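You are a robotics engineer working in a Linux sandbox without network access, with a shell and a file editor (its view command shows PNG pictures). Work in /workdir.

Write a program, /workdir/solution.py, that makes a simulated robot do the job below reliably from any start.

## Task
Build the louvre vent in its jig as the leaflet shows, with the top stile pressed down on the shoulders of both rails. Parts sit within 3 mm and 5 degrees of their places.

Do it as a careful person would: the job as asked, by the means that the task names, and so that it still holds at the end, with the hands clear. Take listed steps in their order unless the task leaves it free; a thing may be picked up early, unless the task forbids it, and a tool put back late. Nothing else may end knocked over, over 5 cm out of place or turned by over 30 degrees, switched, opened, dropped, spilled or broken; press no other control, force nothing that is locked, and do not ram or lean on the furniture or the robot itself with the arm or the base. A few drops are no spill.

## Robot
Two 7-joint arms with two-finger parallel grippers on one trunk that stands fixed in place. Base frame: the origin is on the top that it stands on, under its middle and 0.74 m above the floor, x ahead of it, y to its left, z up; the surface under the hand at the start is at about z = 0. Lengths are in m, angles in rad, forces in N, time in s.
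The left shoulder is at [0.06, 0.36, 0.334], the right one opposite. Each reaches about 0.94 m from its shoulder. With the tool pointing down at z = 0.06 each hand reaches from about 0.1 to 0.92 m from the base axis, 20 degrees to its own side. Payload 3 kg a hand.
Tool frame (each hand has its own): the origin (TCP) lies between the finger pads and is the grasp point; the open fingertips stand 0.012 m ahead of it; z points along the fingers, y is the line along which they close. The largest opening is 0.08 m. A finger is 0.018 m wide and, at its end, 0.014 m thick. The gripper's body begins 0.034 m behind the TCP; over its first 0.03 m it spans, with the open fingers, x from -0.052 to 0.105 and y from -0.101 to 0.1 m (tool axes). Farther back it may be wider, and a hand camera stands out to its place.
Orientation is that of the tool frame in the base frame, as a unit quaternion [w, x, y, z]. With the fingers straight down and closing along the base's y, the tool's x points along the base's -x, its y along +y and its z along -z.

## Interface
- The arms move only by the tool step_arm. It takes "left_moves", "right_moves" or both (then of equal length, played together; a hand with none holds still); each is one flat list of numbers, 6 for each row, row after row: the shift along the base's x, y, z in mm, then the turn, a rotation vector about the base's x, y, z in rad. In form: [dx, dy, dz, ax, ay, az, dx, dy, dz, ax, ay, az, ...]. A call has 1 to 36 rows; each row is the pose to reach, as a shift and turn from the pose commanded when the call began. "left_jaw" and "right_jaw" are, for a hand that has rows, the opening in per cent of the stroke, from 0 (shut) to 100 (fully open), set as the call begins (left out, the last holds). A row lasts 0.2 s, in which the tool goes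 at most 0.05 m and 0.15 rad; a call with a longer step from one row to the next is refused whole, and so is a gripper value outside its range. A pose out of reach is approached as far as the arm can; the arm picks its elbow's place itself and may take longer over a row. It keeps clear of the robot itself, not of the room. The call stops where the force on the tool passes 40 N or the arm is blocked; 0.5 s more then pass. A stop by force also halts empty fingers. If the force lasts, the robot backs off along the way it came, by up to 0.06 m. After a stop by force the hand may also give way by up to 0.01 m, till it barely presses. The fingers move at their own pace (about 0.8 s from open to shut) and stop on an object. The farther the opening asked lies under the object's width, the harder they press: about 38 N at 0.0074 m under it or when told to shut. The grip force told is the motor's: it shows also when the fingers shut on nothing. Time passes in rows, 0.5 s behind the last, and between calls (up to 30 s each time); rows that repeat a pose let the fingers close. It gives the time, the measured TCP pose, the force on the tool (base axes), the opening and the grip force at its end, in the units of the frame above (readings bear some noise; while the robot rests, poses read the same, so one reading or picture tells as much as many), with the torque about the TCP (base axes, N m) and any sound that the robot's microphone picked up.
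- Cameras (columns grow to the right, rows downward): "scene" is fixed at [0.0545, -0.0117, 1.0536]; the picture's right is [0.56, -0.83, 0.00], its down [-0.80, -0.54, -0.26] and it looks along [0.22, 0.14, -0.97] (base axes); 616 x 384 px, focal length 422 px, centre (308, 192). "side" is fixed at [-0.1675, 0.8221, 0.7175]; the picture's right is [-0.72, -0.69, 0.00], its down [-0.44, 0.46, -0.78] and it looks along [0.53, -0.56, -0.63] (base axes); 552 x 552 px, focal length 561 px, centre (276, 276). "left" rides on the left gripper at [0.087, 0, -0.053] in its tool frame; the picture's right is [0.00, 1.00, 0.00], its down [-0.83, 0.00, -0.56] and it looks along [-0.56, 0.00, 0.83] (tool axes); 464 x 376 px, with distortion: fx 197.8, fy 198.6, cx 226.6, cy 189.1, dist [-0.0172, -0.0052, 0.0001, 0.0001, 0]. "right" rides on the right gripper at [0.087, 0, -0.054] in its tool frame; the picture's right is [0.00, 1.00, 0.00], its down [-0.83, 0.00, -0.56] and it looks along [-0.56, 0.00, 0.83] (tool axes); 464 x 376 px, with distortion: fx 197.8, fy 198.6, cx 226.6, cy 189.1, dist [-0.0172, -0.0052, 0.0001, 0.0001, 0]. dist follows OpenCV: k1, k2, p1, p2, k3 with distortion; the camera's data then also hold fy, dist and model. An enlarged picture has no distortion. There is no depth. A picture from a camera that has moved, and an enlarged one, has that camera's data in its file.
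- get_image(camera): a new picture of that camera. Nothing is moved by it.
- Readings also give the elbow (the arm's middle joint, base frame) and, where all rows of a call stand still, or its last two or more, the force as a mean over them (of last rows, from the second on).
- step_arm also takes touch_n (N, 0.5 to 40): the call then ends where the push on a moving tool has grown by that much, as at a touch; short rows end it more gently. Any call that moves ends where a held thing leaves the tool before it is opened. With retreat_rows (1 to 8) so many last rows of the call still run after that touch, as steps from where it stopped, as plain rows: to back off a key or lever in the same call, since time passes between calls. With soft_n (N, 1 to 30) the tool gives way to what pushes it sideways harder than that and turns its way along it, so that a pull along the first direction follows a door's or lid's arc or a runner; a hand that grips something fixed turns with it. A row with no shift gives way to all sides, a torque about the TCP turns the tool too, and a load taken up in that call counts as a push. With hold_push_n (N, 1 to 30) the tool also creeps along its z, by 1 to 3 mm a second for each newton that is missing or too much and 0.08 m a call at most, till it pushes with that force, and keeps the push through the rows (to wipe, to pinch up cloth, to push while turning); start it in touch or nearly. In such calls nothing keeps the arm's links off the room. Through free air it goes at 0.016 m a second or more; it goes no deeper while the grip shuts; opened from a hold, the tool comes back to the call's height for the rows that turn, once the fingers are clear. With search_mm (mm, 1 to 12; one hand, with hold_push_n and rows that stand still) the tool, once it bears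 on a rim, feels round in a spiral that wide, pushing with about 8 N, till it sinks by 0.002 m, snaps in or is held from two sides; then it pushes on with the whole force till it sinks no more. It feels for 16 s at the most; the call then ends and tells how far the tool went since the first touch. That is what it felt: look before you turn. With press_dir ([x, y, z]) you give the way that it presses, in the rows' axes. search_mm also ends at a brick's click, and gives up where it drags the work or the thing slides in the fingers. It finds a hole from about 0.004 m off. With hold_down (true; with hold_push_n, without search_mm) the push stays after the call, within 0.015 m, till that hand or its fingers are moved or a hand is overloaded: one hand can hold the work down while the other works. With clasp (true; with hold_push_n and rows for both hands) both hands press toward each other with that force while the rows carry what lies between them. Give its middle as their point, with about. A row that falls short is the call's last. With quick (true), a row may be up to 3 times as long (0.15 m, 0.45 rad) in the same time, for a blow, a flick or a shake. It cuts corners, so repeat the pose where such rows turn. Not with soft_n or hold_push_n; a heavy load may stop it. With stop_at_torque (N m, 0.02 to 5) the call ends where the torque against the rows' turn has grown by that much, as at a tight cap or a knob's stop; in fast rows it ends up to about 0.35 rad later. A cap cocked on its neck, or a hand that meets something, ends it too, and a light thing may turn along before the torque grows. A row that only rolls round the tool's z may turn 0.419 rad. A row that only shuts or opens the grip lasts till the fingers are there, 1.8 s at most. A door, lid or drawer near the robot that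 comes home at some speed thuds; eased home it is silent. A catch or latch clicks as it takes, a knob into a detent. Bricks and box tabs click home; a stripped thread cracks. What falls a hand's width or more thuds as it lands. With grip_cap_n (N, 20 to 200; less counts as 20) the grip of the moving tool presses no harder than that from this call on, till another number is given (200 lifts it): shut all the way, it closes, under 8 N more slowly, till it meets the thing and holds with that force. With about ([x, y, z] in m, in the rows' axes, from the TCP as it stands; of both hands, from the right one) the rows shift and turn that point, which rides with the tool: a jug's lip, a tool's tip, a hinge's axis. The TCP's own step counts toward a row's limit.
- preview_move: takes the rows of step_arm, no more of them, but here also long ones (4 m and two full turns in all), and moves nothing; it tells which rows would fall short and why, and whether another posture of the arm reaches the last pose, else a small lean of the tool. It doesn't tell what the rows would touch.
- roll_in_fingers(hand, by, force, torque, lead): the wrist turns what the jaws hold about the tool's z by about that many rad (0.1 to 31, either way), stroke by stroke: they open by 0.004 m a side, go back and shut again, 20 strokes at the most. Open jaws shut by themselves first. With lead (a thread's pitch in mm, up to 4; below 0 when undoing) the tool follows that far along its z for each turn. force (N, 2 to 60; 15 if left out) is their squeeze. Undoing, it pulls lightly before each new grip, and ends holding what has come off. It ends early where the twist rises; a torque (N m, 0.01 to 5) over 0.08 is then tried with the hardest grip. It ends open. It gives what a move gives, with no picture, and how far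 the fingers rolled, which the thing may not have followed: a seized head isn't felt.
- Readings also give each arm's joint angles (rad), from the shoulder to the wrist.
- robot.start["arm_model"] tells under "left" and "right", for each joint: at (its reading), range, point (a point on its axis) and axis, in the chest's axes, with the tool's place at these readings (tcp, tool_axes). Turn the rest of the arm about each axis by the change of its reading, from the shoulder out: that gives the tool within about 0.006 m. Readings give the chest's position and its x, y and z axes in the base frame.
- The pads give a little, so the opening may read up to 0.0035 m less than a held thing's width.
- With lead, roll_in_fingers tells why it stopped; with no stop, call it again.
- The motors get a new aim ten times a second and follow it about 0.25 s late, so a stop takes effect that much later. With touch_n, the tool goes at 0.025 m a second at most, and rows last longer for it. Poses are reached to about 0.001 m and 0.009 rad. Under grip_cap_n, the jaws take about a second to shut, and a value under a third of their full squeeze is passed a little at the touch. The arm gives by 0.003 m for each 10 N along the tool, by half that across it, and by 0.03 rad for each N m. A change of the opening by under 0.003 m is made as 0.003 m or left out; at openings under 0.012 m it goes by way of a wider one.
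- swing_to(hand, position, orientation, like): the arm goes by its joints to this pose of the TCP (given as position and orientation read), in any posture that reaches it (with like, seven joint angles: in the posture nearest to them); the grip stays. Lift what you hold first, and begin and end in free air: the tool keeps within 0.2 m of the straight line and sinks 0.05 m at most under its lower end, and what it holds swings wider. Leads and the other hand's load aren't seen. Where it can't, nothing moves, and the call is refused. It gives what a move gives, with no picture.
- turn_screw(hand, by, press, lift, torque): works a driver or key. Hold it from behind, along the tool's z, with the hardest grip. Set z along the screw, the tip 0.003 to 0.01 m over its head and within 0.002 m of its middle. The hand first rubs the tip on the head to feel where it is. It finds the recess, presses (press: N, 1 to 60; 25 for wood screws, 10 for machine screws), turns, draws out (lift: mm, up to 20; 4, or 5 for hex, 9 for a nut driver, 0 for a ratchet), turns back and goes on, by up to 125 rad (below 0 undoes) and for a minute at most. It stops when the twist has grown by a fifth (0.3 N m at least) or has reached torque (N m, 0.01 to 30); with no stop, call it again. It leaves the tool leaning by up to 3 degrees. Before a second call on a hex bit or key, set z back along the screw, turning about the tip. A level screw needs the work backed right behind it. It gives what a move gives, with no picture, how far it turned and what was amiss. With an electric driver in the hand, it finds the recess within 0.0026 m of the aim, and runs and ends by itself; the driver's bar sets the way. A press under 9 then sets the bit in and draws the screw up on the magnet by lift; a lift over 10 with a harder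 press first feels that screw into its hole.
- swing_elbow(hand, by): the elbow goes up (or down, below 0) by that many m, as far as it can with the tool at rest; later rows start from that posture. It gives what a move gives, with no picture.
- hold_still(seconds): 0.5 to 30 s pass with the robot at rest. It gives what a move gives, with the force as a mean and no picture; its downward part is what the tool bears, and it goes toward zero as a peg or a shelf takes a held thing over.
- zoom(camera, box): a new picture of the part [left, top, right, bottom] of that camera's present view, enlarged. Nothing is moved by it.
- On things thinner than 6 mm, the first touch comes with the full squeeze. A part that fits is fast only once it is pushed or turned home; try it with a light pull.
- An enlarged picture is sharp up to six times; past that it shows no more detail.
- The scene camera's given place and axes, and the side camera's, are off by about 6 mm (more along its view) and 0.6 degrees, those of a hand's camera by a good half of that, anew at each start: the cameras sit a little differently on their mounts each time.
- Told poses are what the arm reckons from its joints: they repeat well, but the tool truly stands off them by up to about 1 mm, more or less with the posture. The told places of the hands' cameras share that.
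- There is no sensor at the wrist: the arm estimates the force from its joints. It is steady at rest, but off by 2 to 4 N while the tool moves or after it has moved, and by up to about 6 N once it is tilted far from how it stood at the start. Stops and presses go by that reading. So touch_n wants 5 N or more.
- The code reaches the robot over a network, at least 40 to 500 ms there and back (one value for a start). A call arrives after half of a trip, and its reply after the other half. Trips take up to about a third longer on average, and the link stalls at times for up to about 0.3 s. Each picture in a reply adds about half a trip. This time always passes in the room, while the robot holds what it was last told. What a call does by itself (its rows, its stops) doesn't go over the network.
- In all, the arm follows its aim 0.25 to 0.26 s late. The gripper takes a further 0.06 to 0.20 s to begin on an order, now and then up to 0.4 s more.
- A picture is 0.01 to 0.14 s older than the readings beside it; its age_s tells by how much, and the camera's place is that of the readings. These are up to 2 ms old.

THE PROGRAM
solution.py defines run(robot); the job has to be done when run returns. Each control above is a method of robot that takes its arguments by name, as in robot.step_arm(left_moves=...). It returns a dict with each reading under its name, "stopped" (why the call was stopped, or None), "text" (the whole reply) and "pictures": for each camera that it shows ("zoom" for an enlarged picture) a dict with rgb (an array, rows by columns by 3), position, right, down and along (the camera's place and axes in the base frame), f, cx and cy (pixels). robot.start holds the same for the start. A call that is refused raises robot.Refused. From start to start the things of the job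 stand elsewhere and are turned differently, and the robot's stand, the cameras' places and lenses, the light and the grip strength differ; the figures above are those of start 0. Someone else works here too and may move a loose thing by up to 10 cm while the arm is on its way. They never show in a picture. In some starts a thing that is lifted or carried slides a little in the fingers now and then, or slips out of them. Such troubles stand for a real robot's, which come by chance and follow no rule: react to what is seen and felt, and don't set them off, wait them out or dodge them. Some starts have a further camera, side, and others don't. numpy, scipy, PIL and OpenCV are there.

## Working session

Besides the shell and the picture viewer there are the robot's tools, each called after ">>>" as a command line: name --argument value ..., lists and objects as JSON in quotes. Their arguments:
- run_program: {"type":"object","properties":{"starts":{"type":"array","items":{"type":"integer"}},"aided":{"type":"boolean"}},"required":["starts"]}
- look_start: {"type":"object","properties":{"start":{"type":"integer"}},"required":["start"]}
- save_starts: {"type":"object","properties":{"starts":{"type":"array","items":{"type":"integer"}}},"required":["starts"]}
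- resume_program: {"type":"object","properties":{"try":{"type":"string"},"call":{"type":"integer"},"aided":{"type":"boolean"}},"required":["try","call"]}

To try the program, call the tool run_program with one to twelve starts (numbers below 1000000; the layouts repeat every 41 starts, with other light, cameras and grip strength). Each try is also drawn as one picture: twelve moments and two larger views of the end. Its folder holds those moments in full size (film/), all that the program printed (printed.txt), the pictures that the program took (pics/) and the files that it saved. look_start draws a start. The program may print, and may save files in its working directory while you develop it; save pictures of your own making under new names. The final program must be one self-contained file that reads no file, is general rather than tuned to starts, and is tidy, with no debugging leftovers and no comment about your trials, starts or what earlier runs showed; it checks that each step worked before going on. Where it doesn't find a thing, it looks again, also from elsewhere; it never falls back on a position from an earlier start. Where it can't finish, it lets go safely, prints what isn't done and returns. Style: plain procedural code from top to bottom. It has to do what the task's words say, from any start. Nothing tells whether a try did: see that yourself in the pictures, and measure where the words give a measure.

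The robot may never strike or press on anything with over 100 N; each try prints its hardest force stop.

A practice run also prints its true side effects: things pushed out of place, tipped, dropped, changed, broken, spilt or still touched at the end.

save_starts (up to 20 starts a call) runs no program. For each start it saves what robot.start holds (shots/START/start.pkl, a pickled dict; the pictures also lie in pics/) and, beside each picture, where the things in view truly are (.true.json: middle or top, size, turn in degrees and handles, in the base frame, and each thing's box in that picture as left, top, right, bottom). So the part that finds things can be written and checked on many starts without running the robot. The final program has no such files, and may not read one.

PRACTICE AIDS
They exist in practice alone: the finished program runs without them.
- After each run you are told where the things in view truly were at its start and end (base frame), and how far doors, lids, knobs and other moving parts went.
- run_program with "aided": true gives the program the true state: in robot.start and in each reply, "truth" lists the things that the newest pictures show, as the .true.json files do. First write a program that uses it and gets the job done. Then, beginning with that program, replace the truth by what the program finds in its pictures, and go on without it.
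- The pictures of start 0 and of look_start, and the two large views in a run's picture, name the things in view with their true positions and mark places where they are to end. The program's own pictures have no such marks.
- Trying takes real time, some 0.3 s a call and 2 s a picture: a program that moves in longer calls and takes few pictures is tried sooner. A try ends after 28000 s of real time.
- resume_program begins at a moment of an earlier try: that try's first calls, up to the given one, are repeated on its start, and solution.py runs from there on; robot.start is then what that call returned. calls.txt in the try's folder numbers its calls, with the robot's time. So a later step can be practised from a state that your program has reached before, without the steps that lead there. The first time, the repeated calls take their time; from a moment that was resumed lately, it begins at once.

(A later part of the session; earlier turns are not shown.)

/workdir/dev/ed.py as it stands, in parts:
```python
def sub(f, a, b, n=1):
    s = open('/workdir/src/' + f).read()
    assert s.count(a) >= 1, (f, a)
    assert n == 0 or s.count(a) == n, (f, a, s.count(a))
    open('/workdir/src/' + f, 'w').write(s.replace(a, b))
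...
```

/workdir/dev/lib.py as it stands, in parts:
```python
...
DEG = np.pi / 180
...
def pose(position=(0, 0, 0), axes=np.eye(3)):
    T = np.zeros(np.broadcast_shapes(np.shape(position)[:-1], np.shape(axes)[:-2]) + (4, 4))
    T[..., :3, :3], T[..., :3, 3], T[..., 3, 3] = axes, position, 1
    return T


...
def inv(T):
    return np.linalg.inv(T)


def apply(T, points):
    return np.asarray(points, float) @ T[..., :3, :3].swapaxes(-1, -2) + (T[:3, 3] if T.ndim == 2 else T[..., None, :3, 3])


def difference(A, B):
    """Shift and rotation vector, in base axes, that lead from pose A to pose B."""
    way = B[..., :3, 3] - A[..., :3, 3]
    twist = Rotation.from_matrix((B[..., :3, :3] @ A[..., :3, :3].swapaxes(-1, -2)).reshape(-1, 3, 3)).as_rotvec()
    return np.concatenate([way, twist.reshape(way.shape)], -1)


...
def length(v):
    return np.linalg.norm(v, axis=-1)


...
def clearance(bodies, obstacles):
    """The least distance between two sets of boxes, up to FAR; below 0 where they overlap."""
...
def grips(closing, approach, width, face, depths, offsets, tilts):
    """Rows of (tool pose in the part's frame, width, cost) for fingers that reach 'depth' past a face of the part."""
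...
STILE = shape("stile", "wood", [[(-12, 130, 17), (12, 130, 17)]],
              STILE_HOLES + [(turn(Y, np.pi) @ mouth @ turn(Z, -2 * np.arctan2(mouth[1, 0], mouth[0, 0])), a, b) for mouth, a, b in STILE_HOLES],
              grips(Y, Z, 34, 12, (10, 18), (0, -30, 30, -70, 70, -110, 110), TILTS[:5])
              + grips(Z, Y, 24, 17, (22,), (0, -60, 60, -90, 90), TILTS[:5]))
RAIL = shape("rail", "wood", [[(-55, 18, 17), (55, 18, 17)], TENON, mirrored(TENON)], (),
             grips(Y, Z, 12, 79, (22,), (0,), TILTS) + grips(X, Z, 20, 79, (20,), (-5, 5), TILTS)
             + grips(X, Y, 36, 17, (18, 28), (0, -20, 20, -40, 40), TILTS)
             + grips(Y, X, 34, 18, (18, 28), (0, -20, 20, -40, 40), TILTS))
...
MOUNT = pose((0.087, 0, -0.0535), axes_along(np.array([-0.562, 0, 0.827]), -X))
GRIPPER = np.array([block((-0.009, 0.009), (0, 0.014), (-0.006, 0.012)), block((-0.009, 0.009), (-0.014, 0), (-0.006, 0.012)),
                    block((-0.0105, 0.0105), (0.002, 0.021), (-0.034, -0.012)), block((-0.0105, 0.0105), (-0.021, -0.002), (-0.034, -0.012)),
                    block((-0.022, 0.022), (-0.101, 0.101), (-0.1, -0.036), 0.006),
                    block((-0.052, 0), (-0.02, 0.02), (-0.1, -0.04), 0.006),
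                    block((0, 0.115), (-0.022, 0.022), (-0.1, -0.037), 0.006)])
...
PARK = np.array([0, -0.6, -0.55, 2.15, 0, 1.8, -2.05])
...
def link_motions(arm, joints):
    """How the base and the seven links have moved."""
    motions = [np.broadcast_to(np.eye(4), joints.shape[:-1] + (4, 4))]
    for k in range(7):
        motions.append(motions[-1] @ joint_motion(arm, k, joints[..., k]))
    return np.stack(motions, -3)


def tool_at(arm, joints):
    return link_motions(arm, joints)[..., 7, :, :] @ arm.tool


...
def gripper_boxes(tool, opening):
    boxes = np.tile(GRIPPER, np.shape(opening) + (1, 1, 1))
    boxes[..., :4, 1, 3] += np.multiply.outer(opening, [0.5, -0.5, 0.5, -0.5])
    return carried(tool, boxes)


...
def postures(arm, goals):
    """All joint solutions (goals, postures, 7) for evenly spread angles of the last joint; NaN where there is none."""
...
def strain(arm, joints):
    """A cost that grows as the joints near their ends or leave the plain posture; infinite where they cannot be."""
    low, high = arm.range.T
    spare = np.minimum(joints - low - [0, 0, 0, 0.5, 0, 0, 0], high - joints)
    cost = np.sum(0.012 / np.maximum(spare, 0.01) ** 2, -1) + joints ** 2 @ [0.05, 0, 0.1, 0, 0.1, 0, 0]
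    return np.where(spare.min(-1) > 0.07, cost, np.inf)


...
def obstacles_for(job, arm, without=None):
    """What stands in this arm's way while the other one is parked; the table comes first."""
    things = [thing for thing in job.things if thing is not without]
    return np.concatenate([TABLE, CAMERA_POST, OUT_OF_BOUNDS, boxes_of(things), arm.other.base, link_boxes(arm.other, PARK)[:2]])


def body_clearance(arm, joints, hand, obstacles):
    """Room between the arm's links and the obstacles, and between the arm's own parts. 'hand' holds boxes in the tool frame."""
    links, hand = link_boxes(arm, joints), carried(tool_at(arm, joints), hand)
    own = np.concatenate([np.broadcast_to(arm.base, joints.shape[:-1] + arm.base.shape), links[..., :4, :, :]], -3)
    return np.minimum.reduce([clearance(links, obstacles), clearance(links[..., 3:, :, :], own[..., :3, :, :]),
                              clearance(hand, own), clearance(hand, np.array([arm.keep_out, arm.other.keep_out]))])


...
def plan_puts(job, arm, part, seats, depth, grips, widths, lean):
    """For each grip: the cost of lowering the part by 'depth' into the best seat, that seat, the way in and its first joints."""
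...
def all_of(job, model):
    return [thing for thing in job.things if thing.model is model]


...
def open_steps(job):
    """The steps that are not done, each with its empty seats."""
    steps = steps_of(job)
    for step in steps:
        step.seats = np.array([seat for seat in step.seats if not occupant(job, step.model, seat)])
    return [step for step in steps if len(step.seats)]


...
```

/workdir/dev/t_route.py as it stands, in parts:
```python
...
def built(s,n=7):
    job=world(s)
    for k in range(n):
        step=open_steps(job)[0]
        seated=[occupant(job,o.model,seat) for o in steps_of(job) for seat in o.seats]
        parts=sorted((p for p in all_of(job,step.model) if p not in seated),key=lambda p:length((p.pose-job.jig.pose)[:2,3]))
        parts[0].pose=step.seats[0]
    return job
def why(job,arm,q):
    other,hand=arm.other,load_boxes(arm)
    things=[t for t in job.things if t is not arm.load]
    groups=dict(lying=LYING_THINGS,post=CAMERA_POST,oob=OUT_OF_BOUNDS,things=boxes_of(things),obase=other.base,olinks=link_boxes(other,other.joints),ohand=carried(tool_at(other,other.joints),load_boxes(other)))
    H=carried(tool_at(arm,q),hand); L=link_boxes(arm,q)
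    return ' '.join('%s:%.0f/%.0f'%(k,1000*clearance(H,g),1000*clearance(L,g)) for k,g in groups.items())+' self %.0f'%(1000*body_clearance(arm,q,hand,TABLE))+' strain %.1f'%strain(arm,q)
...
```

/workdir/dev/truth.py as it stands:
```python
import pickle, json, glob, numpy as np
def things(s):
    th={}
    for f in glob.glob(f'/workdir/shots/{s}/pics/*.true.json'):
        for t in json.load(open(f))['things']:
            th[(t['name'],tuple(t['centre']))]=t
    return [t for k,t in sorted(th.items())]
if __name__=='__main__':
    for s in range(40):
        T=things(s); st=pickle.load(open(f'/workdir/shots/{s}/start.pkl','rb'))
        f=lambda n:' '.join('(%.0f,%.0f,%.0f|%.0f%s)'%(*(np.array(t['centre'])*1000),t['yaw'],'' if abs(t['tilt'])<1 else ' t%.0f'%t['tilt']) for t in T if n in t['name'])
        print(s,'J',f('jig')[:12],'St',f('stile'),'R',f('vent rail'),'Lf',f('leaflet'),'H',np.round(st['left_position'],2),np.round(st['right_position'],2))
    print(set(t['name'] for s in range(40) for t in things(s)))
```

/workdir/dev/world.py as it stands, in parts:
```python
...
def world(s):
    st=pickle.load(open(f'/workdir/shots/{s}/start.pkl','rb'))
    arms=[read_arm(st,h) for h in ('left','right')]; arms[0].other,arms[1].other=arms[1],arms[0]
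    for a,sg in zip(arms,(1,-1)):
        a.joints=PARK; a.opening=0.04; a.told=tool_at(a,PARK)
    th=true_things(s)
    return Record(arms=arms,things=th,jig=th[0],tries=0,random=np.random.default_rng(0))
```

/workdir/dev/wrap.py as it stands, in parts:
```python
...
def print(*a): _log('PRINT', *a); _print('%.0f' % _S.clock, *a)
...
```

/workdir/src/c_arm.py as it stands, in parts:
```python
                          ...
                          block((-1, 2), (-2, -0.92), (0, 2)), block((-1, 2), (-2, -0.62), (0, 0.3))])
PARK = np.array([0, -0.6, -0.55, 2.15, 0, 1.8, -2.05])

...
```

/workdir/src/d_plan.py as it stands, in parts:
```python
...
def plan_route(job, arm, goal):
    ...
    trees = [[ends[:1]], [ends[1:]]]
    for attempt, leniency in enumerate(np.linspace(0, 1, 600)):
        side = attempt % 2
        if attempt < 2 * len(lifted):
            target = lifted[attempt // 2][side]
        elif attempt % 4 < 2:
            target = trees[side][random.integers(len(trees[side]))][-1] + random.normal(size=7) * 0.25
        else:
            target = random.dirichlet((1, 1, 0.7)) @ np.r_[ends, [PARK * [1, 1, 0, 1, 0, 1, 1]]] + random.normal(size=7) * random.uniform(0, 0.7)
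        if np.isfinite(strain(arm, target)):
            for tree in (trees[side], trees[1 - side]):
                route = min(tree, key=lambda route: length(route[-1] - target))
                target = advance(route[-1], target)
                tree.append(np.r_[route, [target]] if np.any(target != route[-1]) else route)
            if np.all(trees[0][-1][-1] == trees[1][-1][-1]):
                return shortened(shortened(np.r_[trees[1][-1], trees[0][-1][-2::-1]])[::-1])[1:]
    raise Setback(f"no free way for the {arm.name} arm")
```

```bash
cd /workdir/dev; cat > t_put2.py <<'EOF'
import sys
from t_route import *
job=built(16,8); step=open_steps(job)[0]; seat=step.seats[0]
part=[p for p in all_of(job,RAIL) if p.pose[2,3]<0.05][0]
for arm in job.arms:
  ob=obstacles_for(job,arm,part)
  for g in range(len(RAIL.grips)):
    T=seat@RAIL.grips[g]
    if T[2,2]>-0.6: continue
    hand=gripper_boxes(T,RAIL.widths[g]+0.004)
    q=postures(arm,T[None])[0]; st=strain(arm,q); q=q[np.isfinite(st)]
    bc=body_clearance(arm,q,GRIPPER[4:],ob) if len(q) else []
    k=np.argmax(bc) if len(q) else None
    if T[2,3]>0.12 and RAIL.widths[g]<0.025:
        print(arm.name,g,'w',RAIL.widths[g],'z',T[:3,2],'x',T[:3,0],'hand %.0f'%(1000*clearance(hand,ob)),'n',len(q),'' if k is None else 'body %.0f '%(1000*bc[k])+why(job,arm,q[k]))
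EOF
OMP_NUM_THREADS=1 python3 t_put2.py
```

```text
left 14 w 0.012 z [ 0.  0. -1.] x [-0. -1.  0.] hand 15 n 0 
left 15 w 0.012 z [ 0.    0.26 -0.97] x [-0.   -0.97 -0.26] hand -8 n 0 
left 16 w 0.012 z [-0.   -0.26 -0.97] x [-0.   -0.97  0.26] hand 13 n 0 
left 17 w 0.012 z [ 0.    0.5  -0.87] x [-0.   -0.87 -0.5 ] hand -30 n 0 
left 18 w 0.012 z [-0.   -0.5  -0.87] x [-0.   -0.87  0.5 ] hand 11 n 0 
left 19 w 0.012 z [ 0.    0.71 -0.71] x [-0.   -0.71 -0.71] hand -40 n 24 body 4 lying:30/30 post:30/30 oob:30/30 things:-40/4 obase:30/30 olinks:30/30 ohand:30/30 self 22 strain 3.1
left 20 w 0.012 z [-0.   -0.71 -0.71] x [-0.   -0.71  0.71] hand 10 n 0 
left 21 w 0.012 z [ 0.  0. -1.] x [0. 1. 0.] hand 15 n 0 
left 22 w 0.012 z [-0.   -0.26 -0.97] x [ 0.    0.97 -0.26] hand 13 n 0 
left 23 w 0.012 z [ 0.    0.26 -0.97] x [0.   0.97 0.26] hand 11 n 0 
left 24 w 0.012 z [-0.   -0.5  -0.87] x [ 0.    0.87 -0.5 ] hand 11 n 0 
left 25 w 0.012 z [ 0.    0.5  -0.87] x [0.   0.87 0.5 ] hand -4 n 2 body -16 lying:30/30 post:30/30 oob:30/30 things:-4/20 obase:30/30 olinks:30/30 ohand:30/30 self -16 strain 3.5
left 26 w 0.012 z [-0.   -0.71 -0.71] x [ 0.    0.71 -0.71] hand 10 n 0 
left 27 w 0.012 z [ 0.    0.71 -0.71] x [0.   0.71 0.71] hand -22 n 29 body 4 lying:30/30 post:30/30 oob:30/30 things:-22/4 obase:30/30 olinks:30/30 ohand:30/30 self 5 strain 1.1
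left 56 w 0.02 z [ 0.  0. -1.] x [-1.  0.  0.] hand -1 n 0 
left 57 w 0.02 z [ 0.26 -0.   -0.97] x [-0.97  0.   -0.26] hand -1 n 0 
left 58 w 0.02 z [-0.26  0.   -0.97] x [-0.97  0.    0.26] hand -1 n 0 
left 59 w 0.02 z [ 0.5  -0.   -0.87] x [-0.87  0.   -0.5 ] hand -1 n 0 
left 60 w 0.02 z [-0.5   0.   -0.87] x [-0.87  0.    0.5 ] hand -1 n 0 
left 61 w 0.02 z [ 0.71 -0.   -0.71] x [-0.71  0.   -0.71] hand -1 n 0 
left 62 w 0.02 z [-0.71  0.   -0.71] x [-0.71  0.    0.71] hand -1 n 4 body -11 lying:30/30 post:30/-11 oob:30/30 things:-9/30 obase:30/30 olinks:30/30 ohand:30/30 self -8 strain 1.9
left 63 w 0.02 z [ 0.  0. -1.] x [-1.  0.  0.] hand 2 n 0 
left 64 w 0.02 z [ 0.26 -0.   -0.97] x [-0.97  0.   -0.26] hand 1 n 0 
left 65 w 0.02 z [-0.26  0.   -0.97] x [-0.97  0.    0.26] hand -0 n 0 
left 66 w 0.02 z [ 0.5  -0.   -0.87] x [-0.87  0.   -0.5 ] hand 0 n 0 
left 67 w 0.02 z [-0.5   0.   -0.87] x [-0.87  0.    0.5 ] hand -1 n 0 
left 68 w 0.02 z [ 0.71 -0.   -0.71] x [-0.71  0.   -0.71] hand -4 n 0 
left 69 w 0.02 z [-0.71  0.   -0.71] x [-0.71  0.    0.71] hand -1 n 6 body 1 lying:30/30 post:30/4 oob:30/30 things:-8/30 obase:30/30 olinks:30/30 ohand:30/30 self 1 strain 2.8
left 70 w 0.02 z [ 0.  0. -1.] x [ 1. -0.  0.] hand -1 n 0 
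left 71 w 0.02 z [-0.26  0.   -0.97] x [ 0.97 -0.   -0.26] hand -1 n 0 
left 72 w 0.02 z [ 0.26 -0.   -0.97] x [ 0.97 -0.    0.26] hand -1 n 0 
left 73 w 0.02 z [-0.5   0.   -0.87] x [ 0.87 -0.   -0.5 ] hand -1 n 0 
left 74 w 0.02 z [ 0.5  -0.   -0.87] x [ 0.87 -0.    0.5 ] hand -1 n 0 
left 75 w 0.02 z [-0.71  0.   -0.71] x [ 0.71 -0.   -0.71] hand -1 n 4 body -8 lying:30/30 post:30/4 oob:30/30 things:-9/30 obase:30/30 olinks:30/30 ohand:30/30 self -8 strain 3.7
left 76 w 0.02 z [ 0.71 -0.   -0.71] x [ 0.71 -0.    0.71] hand -1 n 0 
left 77 w 0.02 z [ 0.  0. -1.] x [ 1. -0.  0.] hand 2 n 0 
left 78 w 0.02 z [-0.26  0.   -0.97] x [ 0.97 -0.   -0.26] hand -0 n 0 
left 79 w 0.02 z [ 0.26 -0.   -0.97] x [ 0.97 -0.    0.26] hand 1 n 0 
left 80 w 0.02 z [-0.5   0.   -0.87] x [ 0.87 -0.   -0.5 ] hand -1 n 0 
left 81 w 0.02 z [ 0.5  -0.   -0.87] x [ 0.87 -0.    0.5 ] hand 0 n 0 
left 82 w 0.02 z [-0.71  0.   -0.71] x [ 0.71 -0.   -0.71] hand -1 n 4 body -4 lying:30/30 post:30/-4 oob:30/30 things:-8/30 obase:30/30 olinks:30/30 ohand:30/30 self 1 strain 2.0
left 83 w 0.02 z [ 0.71 -0.   -0.71] x [ 0.71 -0.    0.71] hand -4 n 0 
right 14 w 0.012 z [ 0.  0. -1.] x [-0. -1.  0.] hand 15 n 22 body -12 lying:30/30 post:30/30 oob:30/30 things:20/30 obase:25/26 olinks:22/-12 ohand:30/30 self 10 strain 1.1
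right 15 w 0.012 z [ 0.    0.26 -0.97] x [-0.   -0.97 -0.26] hand -8 n 25 body 18 lying:30/30 post:30/30 oob:30/30 things:-8/29 obase:30/30 olinks:28/18 ohand:30/30 self 21 strain 1.2
right 16 w 0.012 z [-0.   -0.26 -0.97] x [-0.   -0.97  0.26] hand 5 n 24 body -39 lying:30/30 post:30/30 oob:30/30 things:18/30 obase:5/-11 olinks:16/-39 ohand:30/30 self -10 strain 1.2
right 17 w 0.012 z [ 0.    0.5  -0.87] x [-0.   -0.87 -0.5 ] hand -30 n 52 body 20 lying:30/30 post:30/30 oob:30/30 things:-30/20 obase:30/30 olinks:30/30 ohand:30/30 self 30 strain 2.1
right 18 w 0.012 z [-0.   -0.5  -0.87] x [-0.   -0.87  0.5 ] hand -10 n 22 body -48 lying:30/30 post:30/30 oob:30/30 things:16/30 obase:-9/-48 olinks:16/-45 ohand:30/30 self -24 strain 1.2
right 19 w 0.012 z [ 0.    0.71 -0.71] x [-0.   -0.71 -0.71] hand -40 n 33 body 4 lying:30/30 post:30/10 oob:30/30 things:-40/4 obase:30/30 olinks:30/30 ohand:30/30 self 30 strain 1.3
right 20 w 0.012 z [-0.   -0.71 -0.71] x [-0.   -0.71  0.71] hand -24 n 20 body -60 lying:30/30 post:30/30 oob:30/30 things:16/30 obase:-24/-60 olinks:17/-58 ohand:30/30 self -39 strain 0.9
right 21 w 0.012 z [ 0.  0. -1.] x [0. 1. 0.] hand -23 n 15 body -38 lying:30/30 post:30/30 oob:30/30 things:20/30 obase:-23/26 olinks:20/-12 ohand:30/30 self -38 strain 1.5
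right 22 w 0.012 z [-0.   -0.26 -0.97] x [ 0.    0.97 -0.26] hand -33 n 16 body -48 lying:30/30 post:30/30 oob:30/30 things:18/30 obase:-33/-11 olinks:16/-39 ohand:30/30 self -48 strain 1.2
right 23 w 0.012 z [ 0.    0.26 -0.97] x [0.   0.97 0.26] hand -15 n 15 body -30 lying:30/30 post:30/30 oob:30/30 things:11/29 obase:-15/30 olinks:-1/18 ohand:30/30 self -30 strain 4.5
right 24 w 0.012 z [-0.   -0.5  -0.87] x [ 0.    0.87 -0.5 ] hand -33 n 16 body -48 lying:30/30 post:30/30 oob:30/30 things:16/30 obase:-33/-48 olinks:16/-45 ohand:30/30 self -48 strain 1.5
right 25 w 0.012 z [ 0.    0.5  -0.87] x [0.   0.87 0.5 ] hand -5 n 49 body -15 lying:30/30 post:30/30 oob:30/30 things:-4/20 obase:-0/30 olinks:-5/2 ohand:30/30 self -15 strain 3.2
right 26 w 0.012 z [-0.   -0.71 -0.71] x [ 0.    0.71 -0.71] hand -33 n 16 body -60 lying:30/30 post:30/30 oob:30/30 things:16/30 obase:-33/-60 olinks:17/-51 ohand:30/30 self -48 strain 0.9
right 27 w 0.012 z [ 0.    0.71 -0.71] x [0.   0.71 0.71] hand -22 n 37 body 4 lying:30/30 post:30/4 oob:30/30 things:-22/4 obase:21/30 olinks:10/30 ohand:30/30 self 6 strain 1.2
right 56 w 0.02 z [ 0.  0. -1.] x [-1.  0.  0.] hand -19 n 22 body -34 lying:30/30 post:30/29 oob:30/30 things:-9/30 obase:-19/-7 olinks:16/-19 ohand:30/30 self -34 strain 1.1
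right 57 w 0.02 z [ 0.26 -0.   -0.97] x [-0.97  0.   -0.26] hand -39 n 20 body -54 lying:30/30 post:30/30 oob:30/30 things:-9/30 obase:-39/-24 olinks:11/-40 ohand:30/30 self -54 strain 2.3
right 58 w 0.02 z [-0.26  0.   -0.97] x [-0.97  0.    0.26] hand -11 n 19 body -26 lying:30/30 post:30/30 oob:30/30 things:-9/30 obase:-11/15 olinks:2/-1 ohand:30/30 self -26 strain 0.8
right 59 w 0.02 z [ 0.5  -0.   -0.87] x [-0.87  0.   -0.5 ] hand -39 n 17 body -54 lying:30/30 post:30/-9 oob:30/30 things:-9/30 obase:-39/-31 olinks:10/-41 ohand:30/30 self -54 strain 2.5
right 60 w 0.02 z [-0.5   0.   -0.87] x [-0.87  0.    0.5 ] hand -6 n 22 body -17 lying:30/30 post:30/30 oob:30/30 things:-9/30 obase:-2/30 olinks:-6/14 ohand:30/30 self -17 strain 1.2
right 61 w 0.02 z [ 0.71 -0.   -0.71] x [-0.71  0.   -0.71] hand -39 n 12 body -54 lying:30/30 post:30/-49 oob:30/30 things:-9/30 obase:-39/-30 olinks:13/-20 ohand:30/30 self -54 strain 0.5
right 62 w 0.02 z [-0.71  0.   -0.71] x [-0.71  0.    0.71] hand -1 n 18 body -8 lying:30/30 post:30/30 oob:30/30 things:-9/30 obase:7/30 olinks:7/30 ohand:30/30 self -8 strain 1.5
right 63 w 0.02 z [ 0.  0. -1.] x [-1.  0.  0.] hand -11 n 21 body -26 lying:30/30 post:30/30 oob:30/30 things:-4/30 obase:-11/-1 olinks:20/-10 ohand:30/30 self -26 strain 1.2
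right 64 w 0.02 z [ 0.26 -0.   -0.97] x [-0.97  0.   -0.26] hand -31 n 20 body -46 lying:30/30 post:30/14 oob:30/30 things:-5/30 obase:-31/-20 olinks:15/-35 ohand:30/30 self -46 strain 1.2
right 65 w 0.02 z [-0.26  0.   -0.97] x [-0.97  0.    0.26] hand -3 n 19 body -18 lying:30/30 post:30/30 oob:30/30 things:-6/30 obase:-3/23 olinks:0/1 ohand:30/30 self -18 strain 0.8
right 66 w 0.02 z [ 0.5  -0.   -0.87] x [-0.87  0.   -0.5 ] hand -39 n 18 body -54 lying:30/30 post:30/0 oob:30/30 things:-5/30 obase:-39/-30 olinks:15/-40 ohand:30/30 self -54 strain 2.8
right 67 w 0.02 z [-0.5   0.   -0.87] x [-0.87  0.    0.5 ] hand -2 n 21 body -9 lying:30/30 post:30/30 oob:30/30 things:-7/30 obase:6/30 olinks:-2/20 ohand:30/30 self -9 strain 1.4
right 68 w 0.02 z [ 0.71 -0.   -0.71] x [-0.71  0.   -0.71] hand -39 n 13 body -54 lying:30/30 post:30/-42 oob:30/30 things:-5/30 obase:-39/-32 olinks:15/-22 ohand:30/30 self -54 strain 0.5
right 69 w 0.02 z [-0.71  0.   -0.71] x [-0.71  0.    0.71] hand -1 n 18 body 1 lying:30/30 post:30/30 oob:30/30 things:-8/30 obase:16/30 olinks:12/30 ohand:30/30 self 1 strain 1.8
right 70 w 0.02 z [ 0.  0. -1.] x [ 1. -0.  0.] hand -19 n 22 body -34 lying:30/30 post:30/22 oob:30/30 things:-9/30 obase:-19/-7 olinks:16/-19 ohand:30/30 self -34 strain 0.9
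right 71 w 0.02 z [-0.26  0.   -0.97] x [ 0.97 -0.   -0.26] hand -11 n 20 body -26 lying:30/30 post:30/30 oob:30/30 things:-9/30 obase:-11/15 olinks:24/8 ohand:30/30 self -26 strain 1.3
right 72 w 0.02 z [ 0.26 -0.   -0.97] x [ 0.97 -0.    0.26] hand -39 n 26 body -54 lying:30/30 post:30/30 oob:30/30 things:-9/30 obase:-39/-24 olinks:11/-40 ohand:30/30 self -54 strain 1.3
right 73 w 0.02 z [-0.5   0.   -0.87] x [ 0.87 -0.   -0.5 ] hand -2 n 17 body -17 lying:30/30 post:30/30 oob:30/30 things:-9/30 obase:-2/30 olinks:30/12 ohand:30/30 self -17 strain 0.9
right 74 w 0.02 z [ 0.5  -0.   -0.87] x [ 0.87 -0.    0.5 ] hand -39 n 22 body -54 lying:30/30 post:30/29 oob:30/30 things:-9/30 obase:-39/-31 olinks:10/-41 ohand:30/30 self -54 strain 1.7
right 75 w 0.02 z [-0.71  0.   -0.71] x [ 0.71 -0.   -0.71] hand -1 n 19 body -8 lying:30/30 post:30/30 oob:30/30 things:-9/30 obase:7/30 olinks:30/30 ohand:30/30 self -8 strain 1.0
right 76 w 0.02 z [ 0.71 -0.   -0.71] x [ 0.71 -0.    0.71] hand -39 n 21 body -54 lying:30/30 post:30/18 oob:30/30 things:-9/30 obase:-39/-30 olinks:13/-20 ohand:30/30 self -54 strain 1.1
right 77 w 0.02 z [ 0.  0. -1.] x [ 1. -0.  0.] hand -11 n 22 body -26 lying:30/30 post:30/30 oob:30/30 things:-4/30 obase:-11/-1 olinks:21/-10 ohand:30/30 self -26 strain 1.0
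right 78 w 0.02 z [-0.26  0.   -0.97] x [ 0.97 -0.   -0.26] hand -3 n 21 body -18 lying:30/30 post:30/30 oob:30/30 things:-6/30 obase:-3/23 olinks:29/10 ohand:30/30 self -18 strain 1.7
right 79 w 0.02 z [ 0.26 -0.   -0.97] x [ 0.97 -0.    0.26] hand -31 n 24 body -46 lying:30/30 post:30/8 oob:30/30 things:-5/30 obase:-31/-20 olinks:15/-35 ohand:30/30 self -46 strain 0.9
right 80 w 0.02 z [-0.5   0.   -0.87] x [ 0.87 -0.   -0.5 ] hand -1 n 18 body -9 lying:30/30 post:30/30 oob:30/30 things:-7/30 obase:6/30 olinks:30/18 ohand:30/30 self -9 strain 1.0
right 81 w 0.02 z [ 0.5  -0.   -0.87] x [ 0.87 -0.    0.5 ] hand -39 n 25 body -54 lying:30/30 post:30/30 oob:30/30 things:-5/30 obase:-39/-30 olinks:15/-40 ohand:30/30 self -54 strain 1.4
right 82 w 0.02 z [-0.71  0.   -0.71] x [ 0.71 -0.   -0.71] hand -1 n 19 body 1 lying:30/30 post:30/30 oob:30/30 things:-8/30 obase:16/30 olinks:30/30 ohand:30/30 self 1 strain 1.1
right 83 w 0.02 z [ 0.71 -0.   -0.71] x [ 0.71 -0.    0.71] hand -39 n 23 body -54 lying:30/30 post:30/26 oob:30/30 things:-5/30 obase:-39/-31 olinks:15/-22 ohand:30/30 self -54 strain 1.1
```

```bash
cd /workdir/dev; cat > t_park.py <<'EOF'
import sys
from t_route import *
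import lib
job=built(16,8); L,R=job.arms
T=tool_at(L,PARK); print(T[:3,3],(T@MOUNT)[:3,2], 'elbow',apply(link_motions(L,PARK)[3],L.points[3]))
q=PARK.copy()
from scipy.optimize import least_squares
for q1 in (0.2,0.4,0.6,0.8,1.0):
    f=lambda v: np.r_[difference(tool_at(L,np.r_[q1,v]),T)]
    r=least_squares(f,q[1:]); q=np.r_[q1,r.x]
    print(q,'err %.4f'%length(r.fun),'strain %.2f'%strain(L,q),'elbow',apply(link_motions(L,q)[3],L.points[3]))
    lib.PARK=q
    for s in (16,):
      job=built(s,8); step=open_steps(job)[0]
      part=[p for p in all_of(job,RAIL) if p.pose[2,3]<0.05][0]
      p=plan_puts(job,job.arms[1],part,step.seats,step.depth,RAIL.grips,RAIL.widths,33*DEG)
      print('   finite',np.isfinite(p.costs).sum(),'best %.1f'%p.costs.min(), np.argsort(p.costs)[:4])
print(L.range)
EOF
OMP_NUM_THREADS=1 python3 t_park.py; ls ../runs/020_start16 | head -30; ls ../runs/020_start16/film
```

```text
[0.33 0.55 0.48] [-0.12 -0.83 -0.54] elbow [-0.06  0.4   0.63]
[ 0.2  -0.68 -0.68  2.15 -0.08  1.81 -1.94] err 0.0000 strain 0.09 elbow [-0.08  0.44  0.62]
   finite 0 best inf [0 1 2 3]
[ 0.4  -0.8  -0.78  2.14 -0.17  1.83 -1.8 ] err 0.0000 strain 0.12 elbow [-0.09  0.49  0.6 ]
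   finite 0 best inf [0 1 2 3]
[ 0.6  -0.97 -0.85  2.13 -0.28  1.87 -1.63] err 0.0000 strain 0.15 elbow [-0.09  0.54  0.56]
   finite 0 best inf [0 1 2 3]
[ 0.8  -1.16 -0.87  2.12 -0.41  1.95 -1.44] err 0.0000 strain 0.20 elbow [-0.08  0.6   0.51]
   finite 4 best 1.6 [ 0  7 14 21]
[ 1.   -1.38 -0.85  2.09 -0.52  2.07 -1.23] err 0.0000 strain 0.28 elbow [-0.05  0.65  0.45]
   finite 4 best 1.6 [ 0  7 14 21]
[[-2.86  2.86]
 [-1.73  1.73]
 [-2.86  2.86]
 [ 0.1   3.04]
 [-2.86  2.86]
 [-0.58  3.12]
 [-3.65  2.08]]
calls.txt
f001_calibrate_jig.jpg
f002_calibrate_jig.jpg
f003_calibrate_jig.jpg
f004_calibrate_jig.jpg
f005_calibrate_jig.jpg
f006_calibrate_jig.jpg
f007_calibrate_jig.jpg
f008_calibrate_jig.jpg
f009_study.jpg
f010_look_again_stile.jpg
f011_measured_near_stile.jpg
f012_measured_near_stile.jpg
f013_measured_near_stile.jpg
f014_check_seated_stile.jpg
f015_look_again_slat.jpg
f016_measured_near_slat.jpg
f017_measured_near_slat.jpg
f018_measured_near_slat.jpg
f019_measured_near_slat.jpg
f020_check_seated_slat.jpg
f021_look_again_slat.jpg
f022_measured_near_slat.jpg
f023_measured_near_slat.jpg
f024_measured_near_slat.jpg
f025_check_seated_slat.jpg
f026_look_again_slat.jpg
f027_measured_near_slat.jpg
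f028_measured_near_slat.jpg
f029_measured_near_slat.jpg
00_0s.png
01_75s.png
02_149s.png
03_240s.png
04_375s.png
05_581s.png
06_813s.png
07_1118s.png
08_1382s.png
09_1711s.png
10_2001s.png
11_2372s.png
```

```bash
cd /workdir; PYTHONPATH=dev python3 - <<'EOF'
from ed import *
sub('src/c_arm.py','PARK = np.array([0, -0.6, -0.55, 2.15, 0, 1.8, -2.05])','PARK = np.array([0.85, -1.21, -0.87, 2.11, -0.44, 1.98, -1.39])\nMIDWAY = np.array([0, -0.6, 0, 2.15, 0, 1.8, -2.05])')
sub('src/d_plan.py','[PARK * [1, 1, 0, 1, 0, 1, 1]]','[MIDWAY]')
EOF
cat dev/ed.py; ./build.sh; cd dev; (OMP_NUM_THREADS=1 timeout 500 python3 t_plan.py 0,1 16 22 > /tmp/a.txt &  OMP_NUM_THREADS=1 timeout 500 python3 t_plan.py 0,1 8 21 > /tmp/b.txt; wait); cat /tmp/a.txt /tmp/b.txt
```

```text
def sub(f, a, b, n=1):
    s = open('/workdir/src/' + f).read()
    assert s.count(a) >= 1, (f, a)
    assert n == 0 or s.count(a) == n, (f, a, s.count(a))
    open('/workdir/src/' + f, 'w').write(s.replace(a, b))
def cut(f, a, b, new):
    s = open('/workdir/src/' + f).read()
    i = s.index(a); j = s.index(b, i) if b else len(s)
    open('/workdir/src/' + f, 'w').write(s[:i] + new + s[j:])
16 0 stile:r3  rail:rh7  rail:(Dr [326. 390.]>[-15. -37.])(Dr [311. 353.]>[ -0. -20.])(Dr [311. 333.]>[ -0. -20.])(Dr [311. 313.]>[ -0. -20.])(Dr [311. 293.]>[ -0. -20.])(Dr [311. 273.]>[  8. -18.])(Dr [318. 255.]>[-18.   8.])(Dr [300. 262.]>[ 8. 18.])(Dr [308. 281.]>[ 11. -28.])(Dr [319. 253.]>[-28.  11.]) FAIL [291. 264.  17.] yaw -38  stile:r1 t87
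22 0 stile:r1  rail:rh6  rail:(Dl [212. 543.]>[129.  54.])(Dl [341. 597.]>[20.  0.])(Dl [361. 597.]>[ 14. -14.])(Dl [375. 582.]>[ 14. -14.])(Dl [390. 568.]>[18. -8.])(Dl [408. 561.]>[-11. -28.])(Dl [397. 533.]>[ 51. -21.])(Dl [447. 512.]>[-15. -37.])(Dl [432. 475.]>[ 0. 30.])(Dl [432. 505.]>[ -0. -40.]) FAIL [432. 465.  17.] yaw 16  stile:r2 t128
16 1 stile:r3  rail:rh7  rail:(Dl [324. 471.]>[ 92. -38.])(Dl [416. 433.]>[18. -8.])(Dl [435. 425.]>[14. 14.])(Dl [449. 440.]>[ -8. -18.])(Dl [441. 421.]>[ -8. -18.])(Dl [434. 403.]>[15. 37.])(Dl [449. 440.]>[ 0. 55.])(Dl [449. 495.]>[-21.  21.])(Dl [428. 516.]>[-21. -51.])(Dl [407. 465.]>[11. 28.]) FAIL [418. 493.  17.] yaw -38  stile:r1 t122
22 1 stile:r4  rail:rh7  rail:(Dl [255. 575.]>[69. 29.])(Dl [325. 604.]>[20.  0.])(Dl [345. 604.]>[18. -8.])(Dl [363. 596.]>[ 14. -14.])(Dl [377. 582.]>[  8. -18.])(Dl [385. 564.]>[ -0. -20.])(Dl [385. 544.]>[14. 14.])(Dl [399. 558.]>[37. 15.])(Dl [436. 573.]>[-21. -51.])(Dl [415. 522.]>[ 21. -21.]) FAIL [436. 501.  17.] yaw 16  stile:r4 t107
8 0 stile:r2  rail:(Dr [209. 169.]>[-69. -29.])rh7  rail:(Dr [208. 363.]>[ -0. -20.])(Dr [208. 343.]>[ 0. 20.])(Dr [208. 363.]>[ -0. -20.])(Dr [208. 343.]>[ 0. 20.])(Dr [208. 363.]>[ -0. -20.])(Dr [208. 343.]>[ 0. 20.])(Dr [208. 363.]>[ -0. -20.])(Dr [208. 343.]>[ 0. 20.])(Dr [208. 363.]>[ -0. -20.])(Dr [208. 343.]>[ 0. 20.]) FAIL [208. 363.  17.] yaw 115  stile:lh10 t214
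21 0 stile:r1  rail:lh6  rail:(Dr [202. 377.]>[ 28. -28.])(Dr [230. 349.]>[ 39. -39.])rh8  stile:lh10 t58
8 1 stile:r3  rail:(Dr [171. 212.]>[-29. -69.])rh7  rail:(Dr [217. 430.]>[ 51. -21.])lh9  stile:r2 t63
21 1 stile:r1  rail:lh6  rail:(Dr [175. 316.]>[ -54. -129.])rh8  stile:rh9 t28Traceback (most recent call last):
  File "<stdin>", line 2, in <module>
  File "/workdir/dev/ed.py", line 2, in sub
    s = open('/workdir/src/' + f).read()
        ~~~~^^^^^^^^^^^^^^^^^^^^^
FileNotFoundError: [Errno 2] No such file or directory: '/workdir/src/src/c_arm.py'
```

```bash
cd /workdir; PYTHONPATH=dev python3 - <<'EOF'
from ed import *
sub('c_arm.py','PARK = np.array([0, -0.6, -0.55, 2.15, 0, 1.8, -2.05])','PARK = np.array([0.85, -1.21, -0.87, 2.11, -0.44, 1.98, -1.39])\nMIDWAY = np.array([0, -0.6, 0, 2.15, 0, 1.8, -2.05])')
sub('d_plan.py','[PARK * [1, 1, 0, 1, 0, 1, 1]]','[MIDWAY]')
EOF
grep -n "PARK =\|MIDWAY" src/*; ./build.sh; cd dev; (OMP_NUM_THREADS=1 timeout 500 python3 t_plan.py 0,1 16 22 > /tmp/a.txt &  OMP_NUM_THREADS=1 timeout 500 python3 t_plan.py 0,1 8 21 > /tmp/b.txt; wait); cat /tmp/a.txt /tmp/b.txt
```

```text
src/c_arm.py:15:PARK = np.array([0.85, -1.21, -0.87, 2.11, -0.44, 1.98, -1.39])
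src/c_arm.py:16:MIDWAY = np.array([0, -0.6, 0, 2.15, 0, 1.8, -2.05])
src/d_plan.py:306:            target = random.dirichlet((1, 1, 0.7)) @ np.r_[ends, [MIDWAY]] + random.normal(size=7) * random.uniform(0, 0.7)
16 0 stile:r3  rail:rh7  rail:lh9  stile:r1 t11
22 0 stile:r1  rail:rh7  rail:lh9  stile:r2 t13
16 1 stile:r3  rail:rh7  rail:lh9  stile:r1 t9
22 1 stile:r4  rail:rh7  rail:lh8  stile:r4 t8
8 0 stile:r2  rail:(Dr [209. 169.]>[-69. -29.])rh7  rail:(Dr [208. 363.]>[ -0. -20.])(Dr [208. 343.]>[ 0. 20.])(Dr [208. 363.]>[ -0. -20.])(Dr [208. 343.]>[ 0. 20.])(Dr [208. 363.]>[-21. -51.])rh13  stile:lh10 t121
21 0 stile:r1  rail:lh6  rail:(Dr [202. 377.]>[ 92. -38.])lh9  stile:lh10 t28
8 1 stile:r3  rail:(Dr [171. 212.]>[-28. -28.])rh7  rail:(Dr [217. 430.]>[ 51. -21.])lh9  stile:r2 t55
21 1 stile:r1  rail:lh6  rail:(Dr [175. 316.]>[ -54. -129.])rh8  stile:rh9 t27
```

```bash
cd /workdir; ls shots/8 shots/8/pics; cat dev/topdown.py | head -40; python3 - <<'EOF'
import sys; sys.path.insert(0,'/workdir/dev')
from world import *
np.set_printoptions(precision=0,suppress=True,linewidth=200)
for s in range(40):
    j=world(s)
    print(s,'jig',j.jig.pose[:2,3]*1000,' '.join('%s %s y%.0f'%(t.model.name,t.pose[:2,3]*1000,np.arctan2(*(t.pose@inv(t.model.rest))[1::-1,0])/DEG%180) for t in j.things if t.model in (RAIL,STILE)))
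EOF
```

```text
shots/8:
pics
start.pkl

shots/8/pics:
000_left.json
000_left.png
000_left.true.json
000_right.json
000_right.png
000_right.true.json
000_scene.json
000_scene.png
000_scene.true.json
000_side.json
000_side.png
000_side.true.json
import sys,pickle,cv2,numpy as np
out=[]
for s in sys.argv[1:]:
    st=pickle.load(open(f'/workdir/shots/{s}/start.pkl','rb'))
    xs,ys=np.linspace(1.2,-0.4,320),np.linspace(1.1,-0.9,400)
    P=np.stack([*np.meshgrid(xs,ys,indexing='ij'),np.zeros((320,400))],-1)
    im=np.zeros((320,400,3),np.uint8)
    for cam in ('side','left','right','scene'):
        if cam not in st['pictures']: continue
        p=st['pictures'][cam]; L=(P-p['position'])@np.array([p['right'],p['down'],p['along']]).T
        u=(p['cx']+p['f']*L[...,0]/L[...,2]).astype(np.float32); v=(p['cy']+p['f']*L[...,1]/L[...,2]).astype(np.float32)
        ok=(L[...,2]>0)&(u>0)&(v>0)&(u<p['rgb'].shape[1]-1)&(v<p['rgb'].shape[0]-1)
        if cam in('left','right'): ok&=v<250
        im[ok]=cv2.remap(np.ascontiguousarray(p['rgb']),u,v,cv2.INTER_LINEAR)[ok][:,::-1]
    for x in (0,0.4,0.8): r=int((1.2-x)/1.6*320); im[r,::4]=(0,255,255)
    for y in (-0.4,0,0.4,0.8): c=int((1.1-y)/2*400); im[::4,c]=(0,255,255)
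    cv2.putText(im,s,(5,20),0,0.7,(0,0,255),2); out.append(im)
while len(out)%3: out.append(out[0]*0)
cv2.imwrite('/workdir/view/td.png',np.vstack([np.hstack(out[i:i+3]) for i in range(0,len(out),3)]))
0 jig [335. 150.] stile [434. 126.] y81 stile [510. 138.] y92 rail [278. 421.] y97 rail [287. 608.] y17
1 jig [335. 100.] stile [464. 109.] y93 stile [527.  34.] y90 rail [220. 337.] y39 rail [463. 303.] y29
2 jig [335. 100.] stile [435.  79.] y85 stile [520.   0.] y89 rail [281. 352.] y76 rail [478. 346.] y70
3 jig [335.   0.] stile [423. -41.] y86 stile [501. -54.] y95 rail [228. 263.] y97 rail [499. 277.] y96
4 jig [285.  50.] stile [366.  19.] y87 stile [471.  59.] y88 rail [434. 313.] y64 rail [521. 211.] y81
5 jig [335.   0.] stile [413. -23.] y93 stile [511. -84.] y90 rail [234. 327.] y79 rail [363. 190.] y168
6 jig [335. 150.] stile [422. 153.] y85 stile [502. 122.] y86 rail [284. 374.] y169 rail [438. 595.] y3
7 jig [335. 100.] stile [398.  53.] y85 stile [492.  75.] y101 rail [416. 287.] y162 rail [583. 421.] y112
8 jig [285. 150.] stile [366. 172.] y99 stile [452. 167.] y87 rail [208. 363.] y115 rail [209. 169.] y94
9 jig [335.   0.] stile [443.   7.] y90 stile [505.  -5.] y91 rail [208. 216.] y98 rail [628. 321.] y107
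10 jig [335.   0.] stile [403.  26.] y92 stile [491.  95.] y84 rail [276. 266.] y37 rail [356. 373.] y9
11 jig [235.   0.] stile [341.  24.] y85 stile [405.  -5.] y91 rail [349. 179.] y156 rail [427. 347.] y122
12 jig [185.  50.] stile [283.   9.] y81 stile [368.  50.] y93 rail [219. 424.] y49 rail [413. 329.] y106
13 jig [335. 100.] stile [418.  58.] y100 stile [544.  92.] y93 rail [234. 357.] y25 rail [520. 293.] y49
14 jig [285.  50.] stile [356.  81.] y98 stile [457. 108.] y103 rail [393. 497.] y6 rail [438. 325.] y101
15 jig [185.  50.] stile [272.  -1.] y85 stile [364.  64.] y92 rail [189. 256.] y151 rail [351. 493.] y168
16 jig [135. 100.] stile [210.  88.] y90 stile [304.  80.] y75 rail [290. 272.] y162 rail [326. 390.] y142
17 jig [335. 150.] stile [407. 200.] y97 stile [506. 212.] y97 rail [169.  78.] y52 rail [280. 558.] y175
18 jig [285.   0.] stile [374. -36.] y82 stile [495. -15.] y94 rail [208. 233.] y99 rail [490. 273.] y96
19 jig [285.  50.] stile [368.  30.] y89 stile [444.  47.] y92 rail [232. 257.] y78 rail [403. 259.] y49
20 jig [335.   0.] stile [416.  21.] y103 stile [525.  25.] y100 rail [282. 276.] y112 rail [452. 141.] y115
21 jig [285.  50.] stile [382.  -3.] y97 stile [477. -60.] y95 rail [202. 377.] y90 rail [476. 270.] y135
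22 jig [135. 100.] stile [233.  91.] y83 stile [314.  99.] y88 rail [212. 543.] y16 rail [285. 329.] y97
23 jig [335. 100.] stile [416. 141.] y94 stile [531.  22.] y86 rail [242. 338.] y174 rail [539. 290.] y118
24 jig [285. 100.] stile [378. 155.] y100 stile [462.  82.] y86 rail [437. 408.] y85 rail [493. 307.] y94
25 jig [285.  50.] stile [367.  -8.] y92 stile [463. -11.] y88 rail [481. 421.] y90 rail [504. 228.] y4
26 jig [285.   0.] stile [366. -24.] y97 stile [436. -71.] y91 rail [286. 379.] y83 rail [449. 247.] y54
27 jig [185.   0.] stile [256.  57.] y87 stile [340.  47.] y89 rail [29. 90.] y170 rail [370. 275.] y31
28 jig [335. 100.] stile [425.  49.] y90 stile [503. -20.] y91 rail [304. 450.] y61 rail [367. 294.] y156
29 jig [335. 100.] stile [430.  38.] y79 stile [518.  33.] y89 rail [290. 277.] y24 rail [296. 457.] y119
30 jig [285.  50.] stile [366.  34.] y101 stile [471.  67.] y90 rail [253. 413.] y72 rail [444. 337.] y95
31 jig [185.   0.] stile [275. -62.] y91 stile [356. -40.] y92 rail [256. 427.] y147 rail [314. 311.] y178
32 jig [335. 100.] stile [423.  69.] y99 stile [510. 127.] y83 rail [283. 416.] y90 rail [367. 291.] y166
33 jig [335. 100.] stile [415.  45.] y97 stile [508. 139.] y85 rail [349. 343.] y105 rail [602. 400.] y74
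34 jig [335.   0.] stile [433.  -1.] y89 stile [490.   9.] y91 rail [316. 320.] y136 rail [533. 409.] y39
35 jig [335. 100.] stile [419. 104.] y96 stile [491.  90.] y86 rail [208. 340.] y52 rail [405. 282.] y174
36 jig [335.   0.] stile [429.  37.] y80 stile [514. -33.] y93 rail [302. 422.] y173 rail [482. 318.] y78
37 jig [335. 100.] stile [430.  78.] y97 stile [515.  39.] y87 rail [266. 302.] y64 rail [516. 273.] y32
38 jig [235. 150.] stile [338. 131.] y93 stile [407. 172.] y95 rail [190. 446.] y92 rail [424. 376.] y113
39 jig [285.   0.] stile [364.   3.] y96 stile [438. -42.] y94 rail [307. 231.] y120 rail [560. 259.] y21
```

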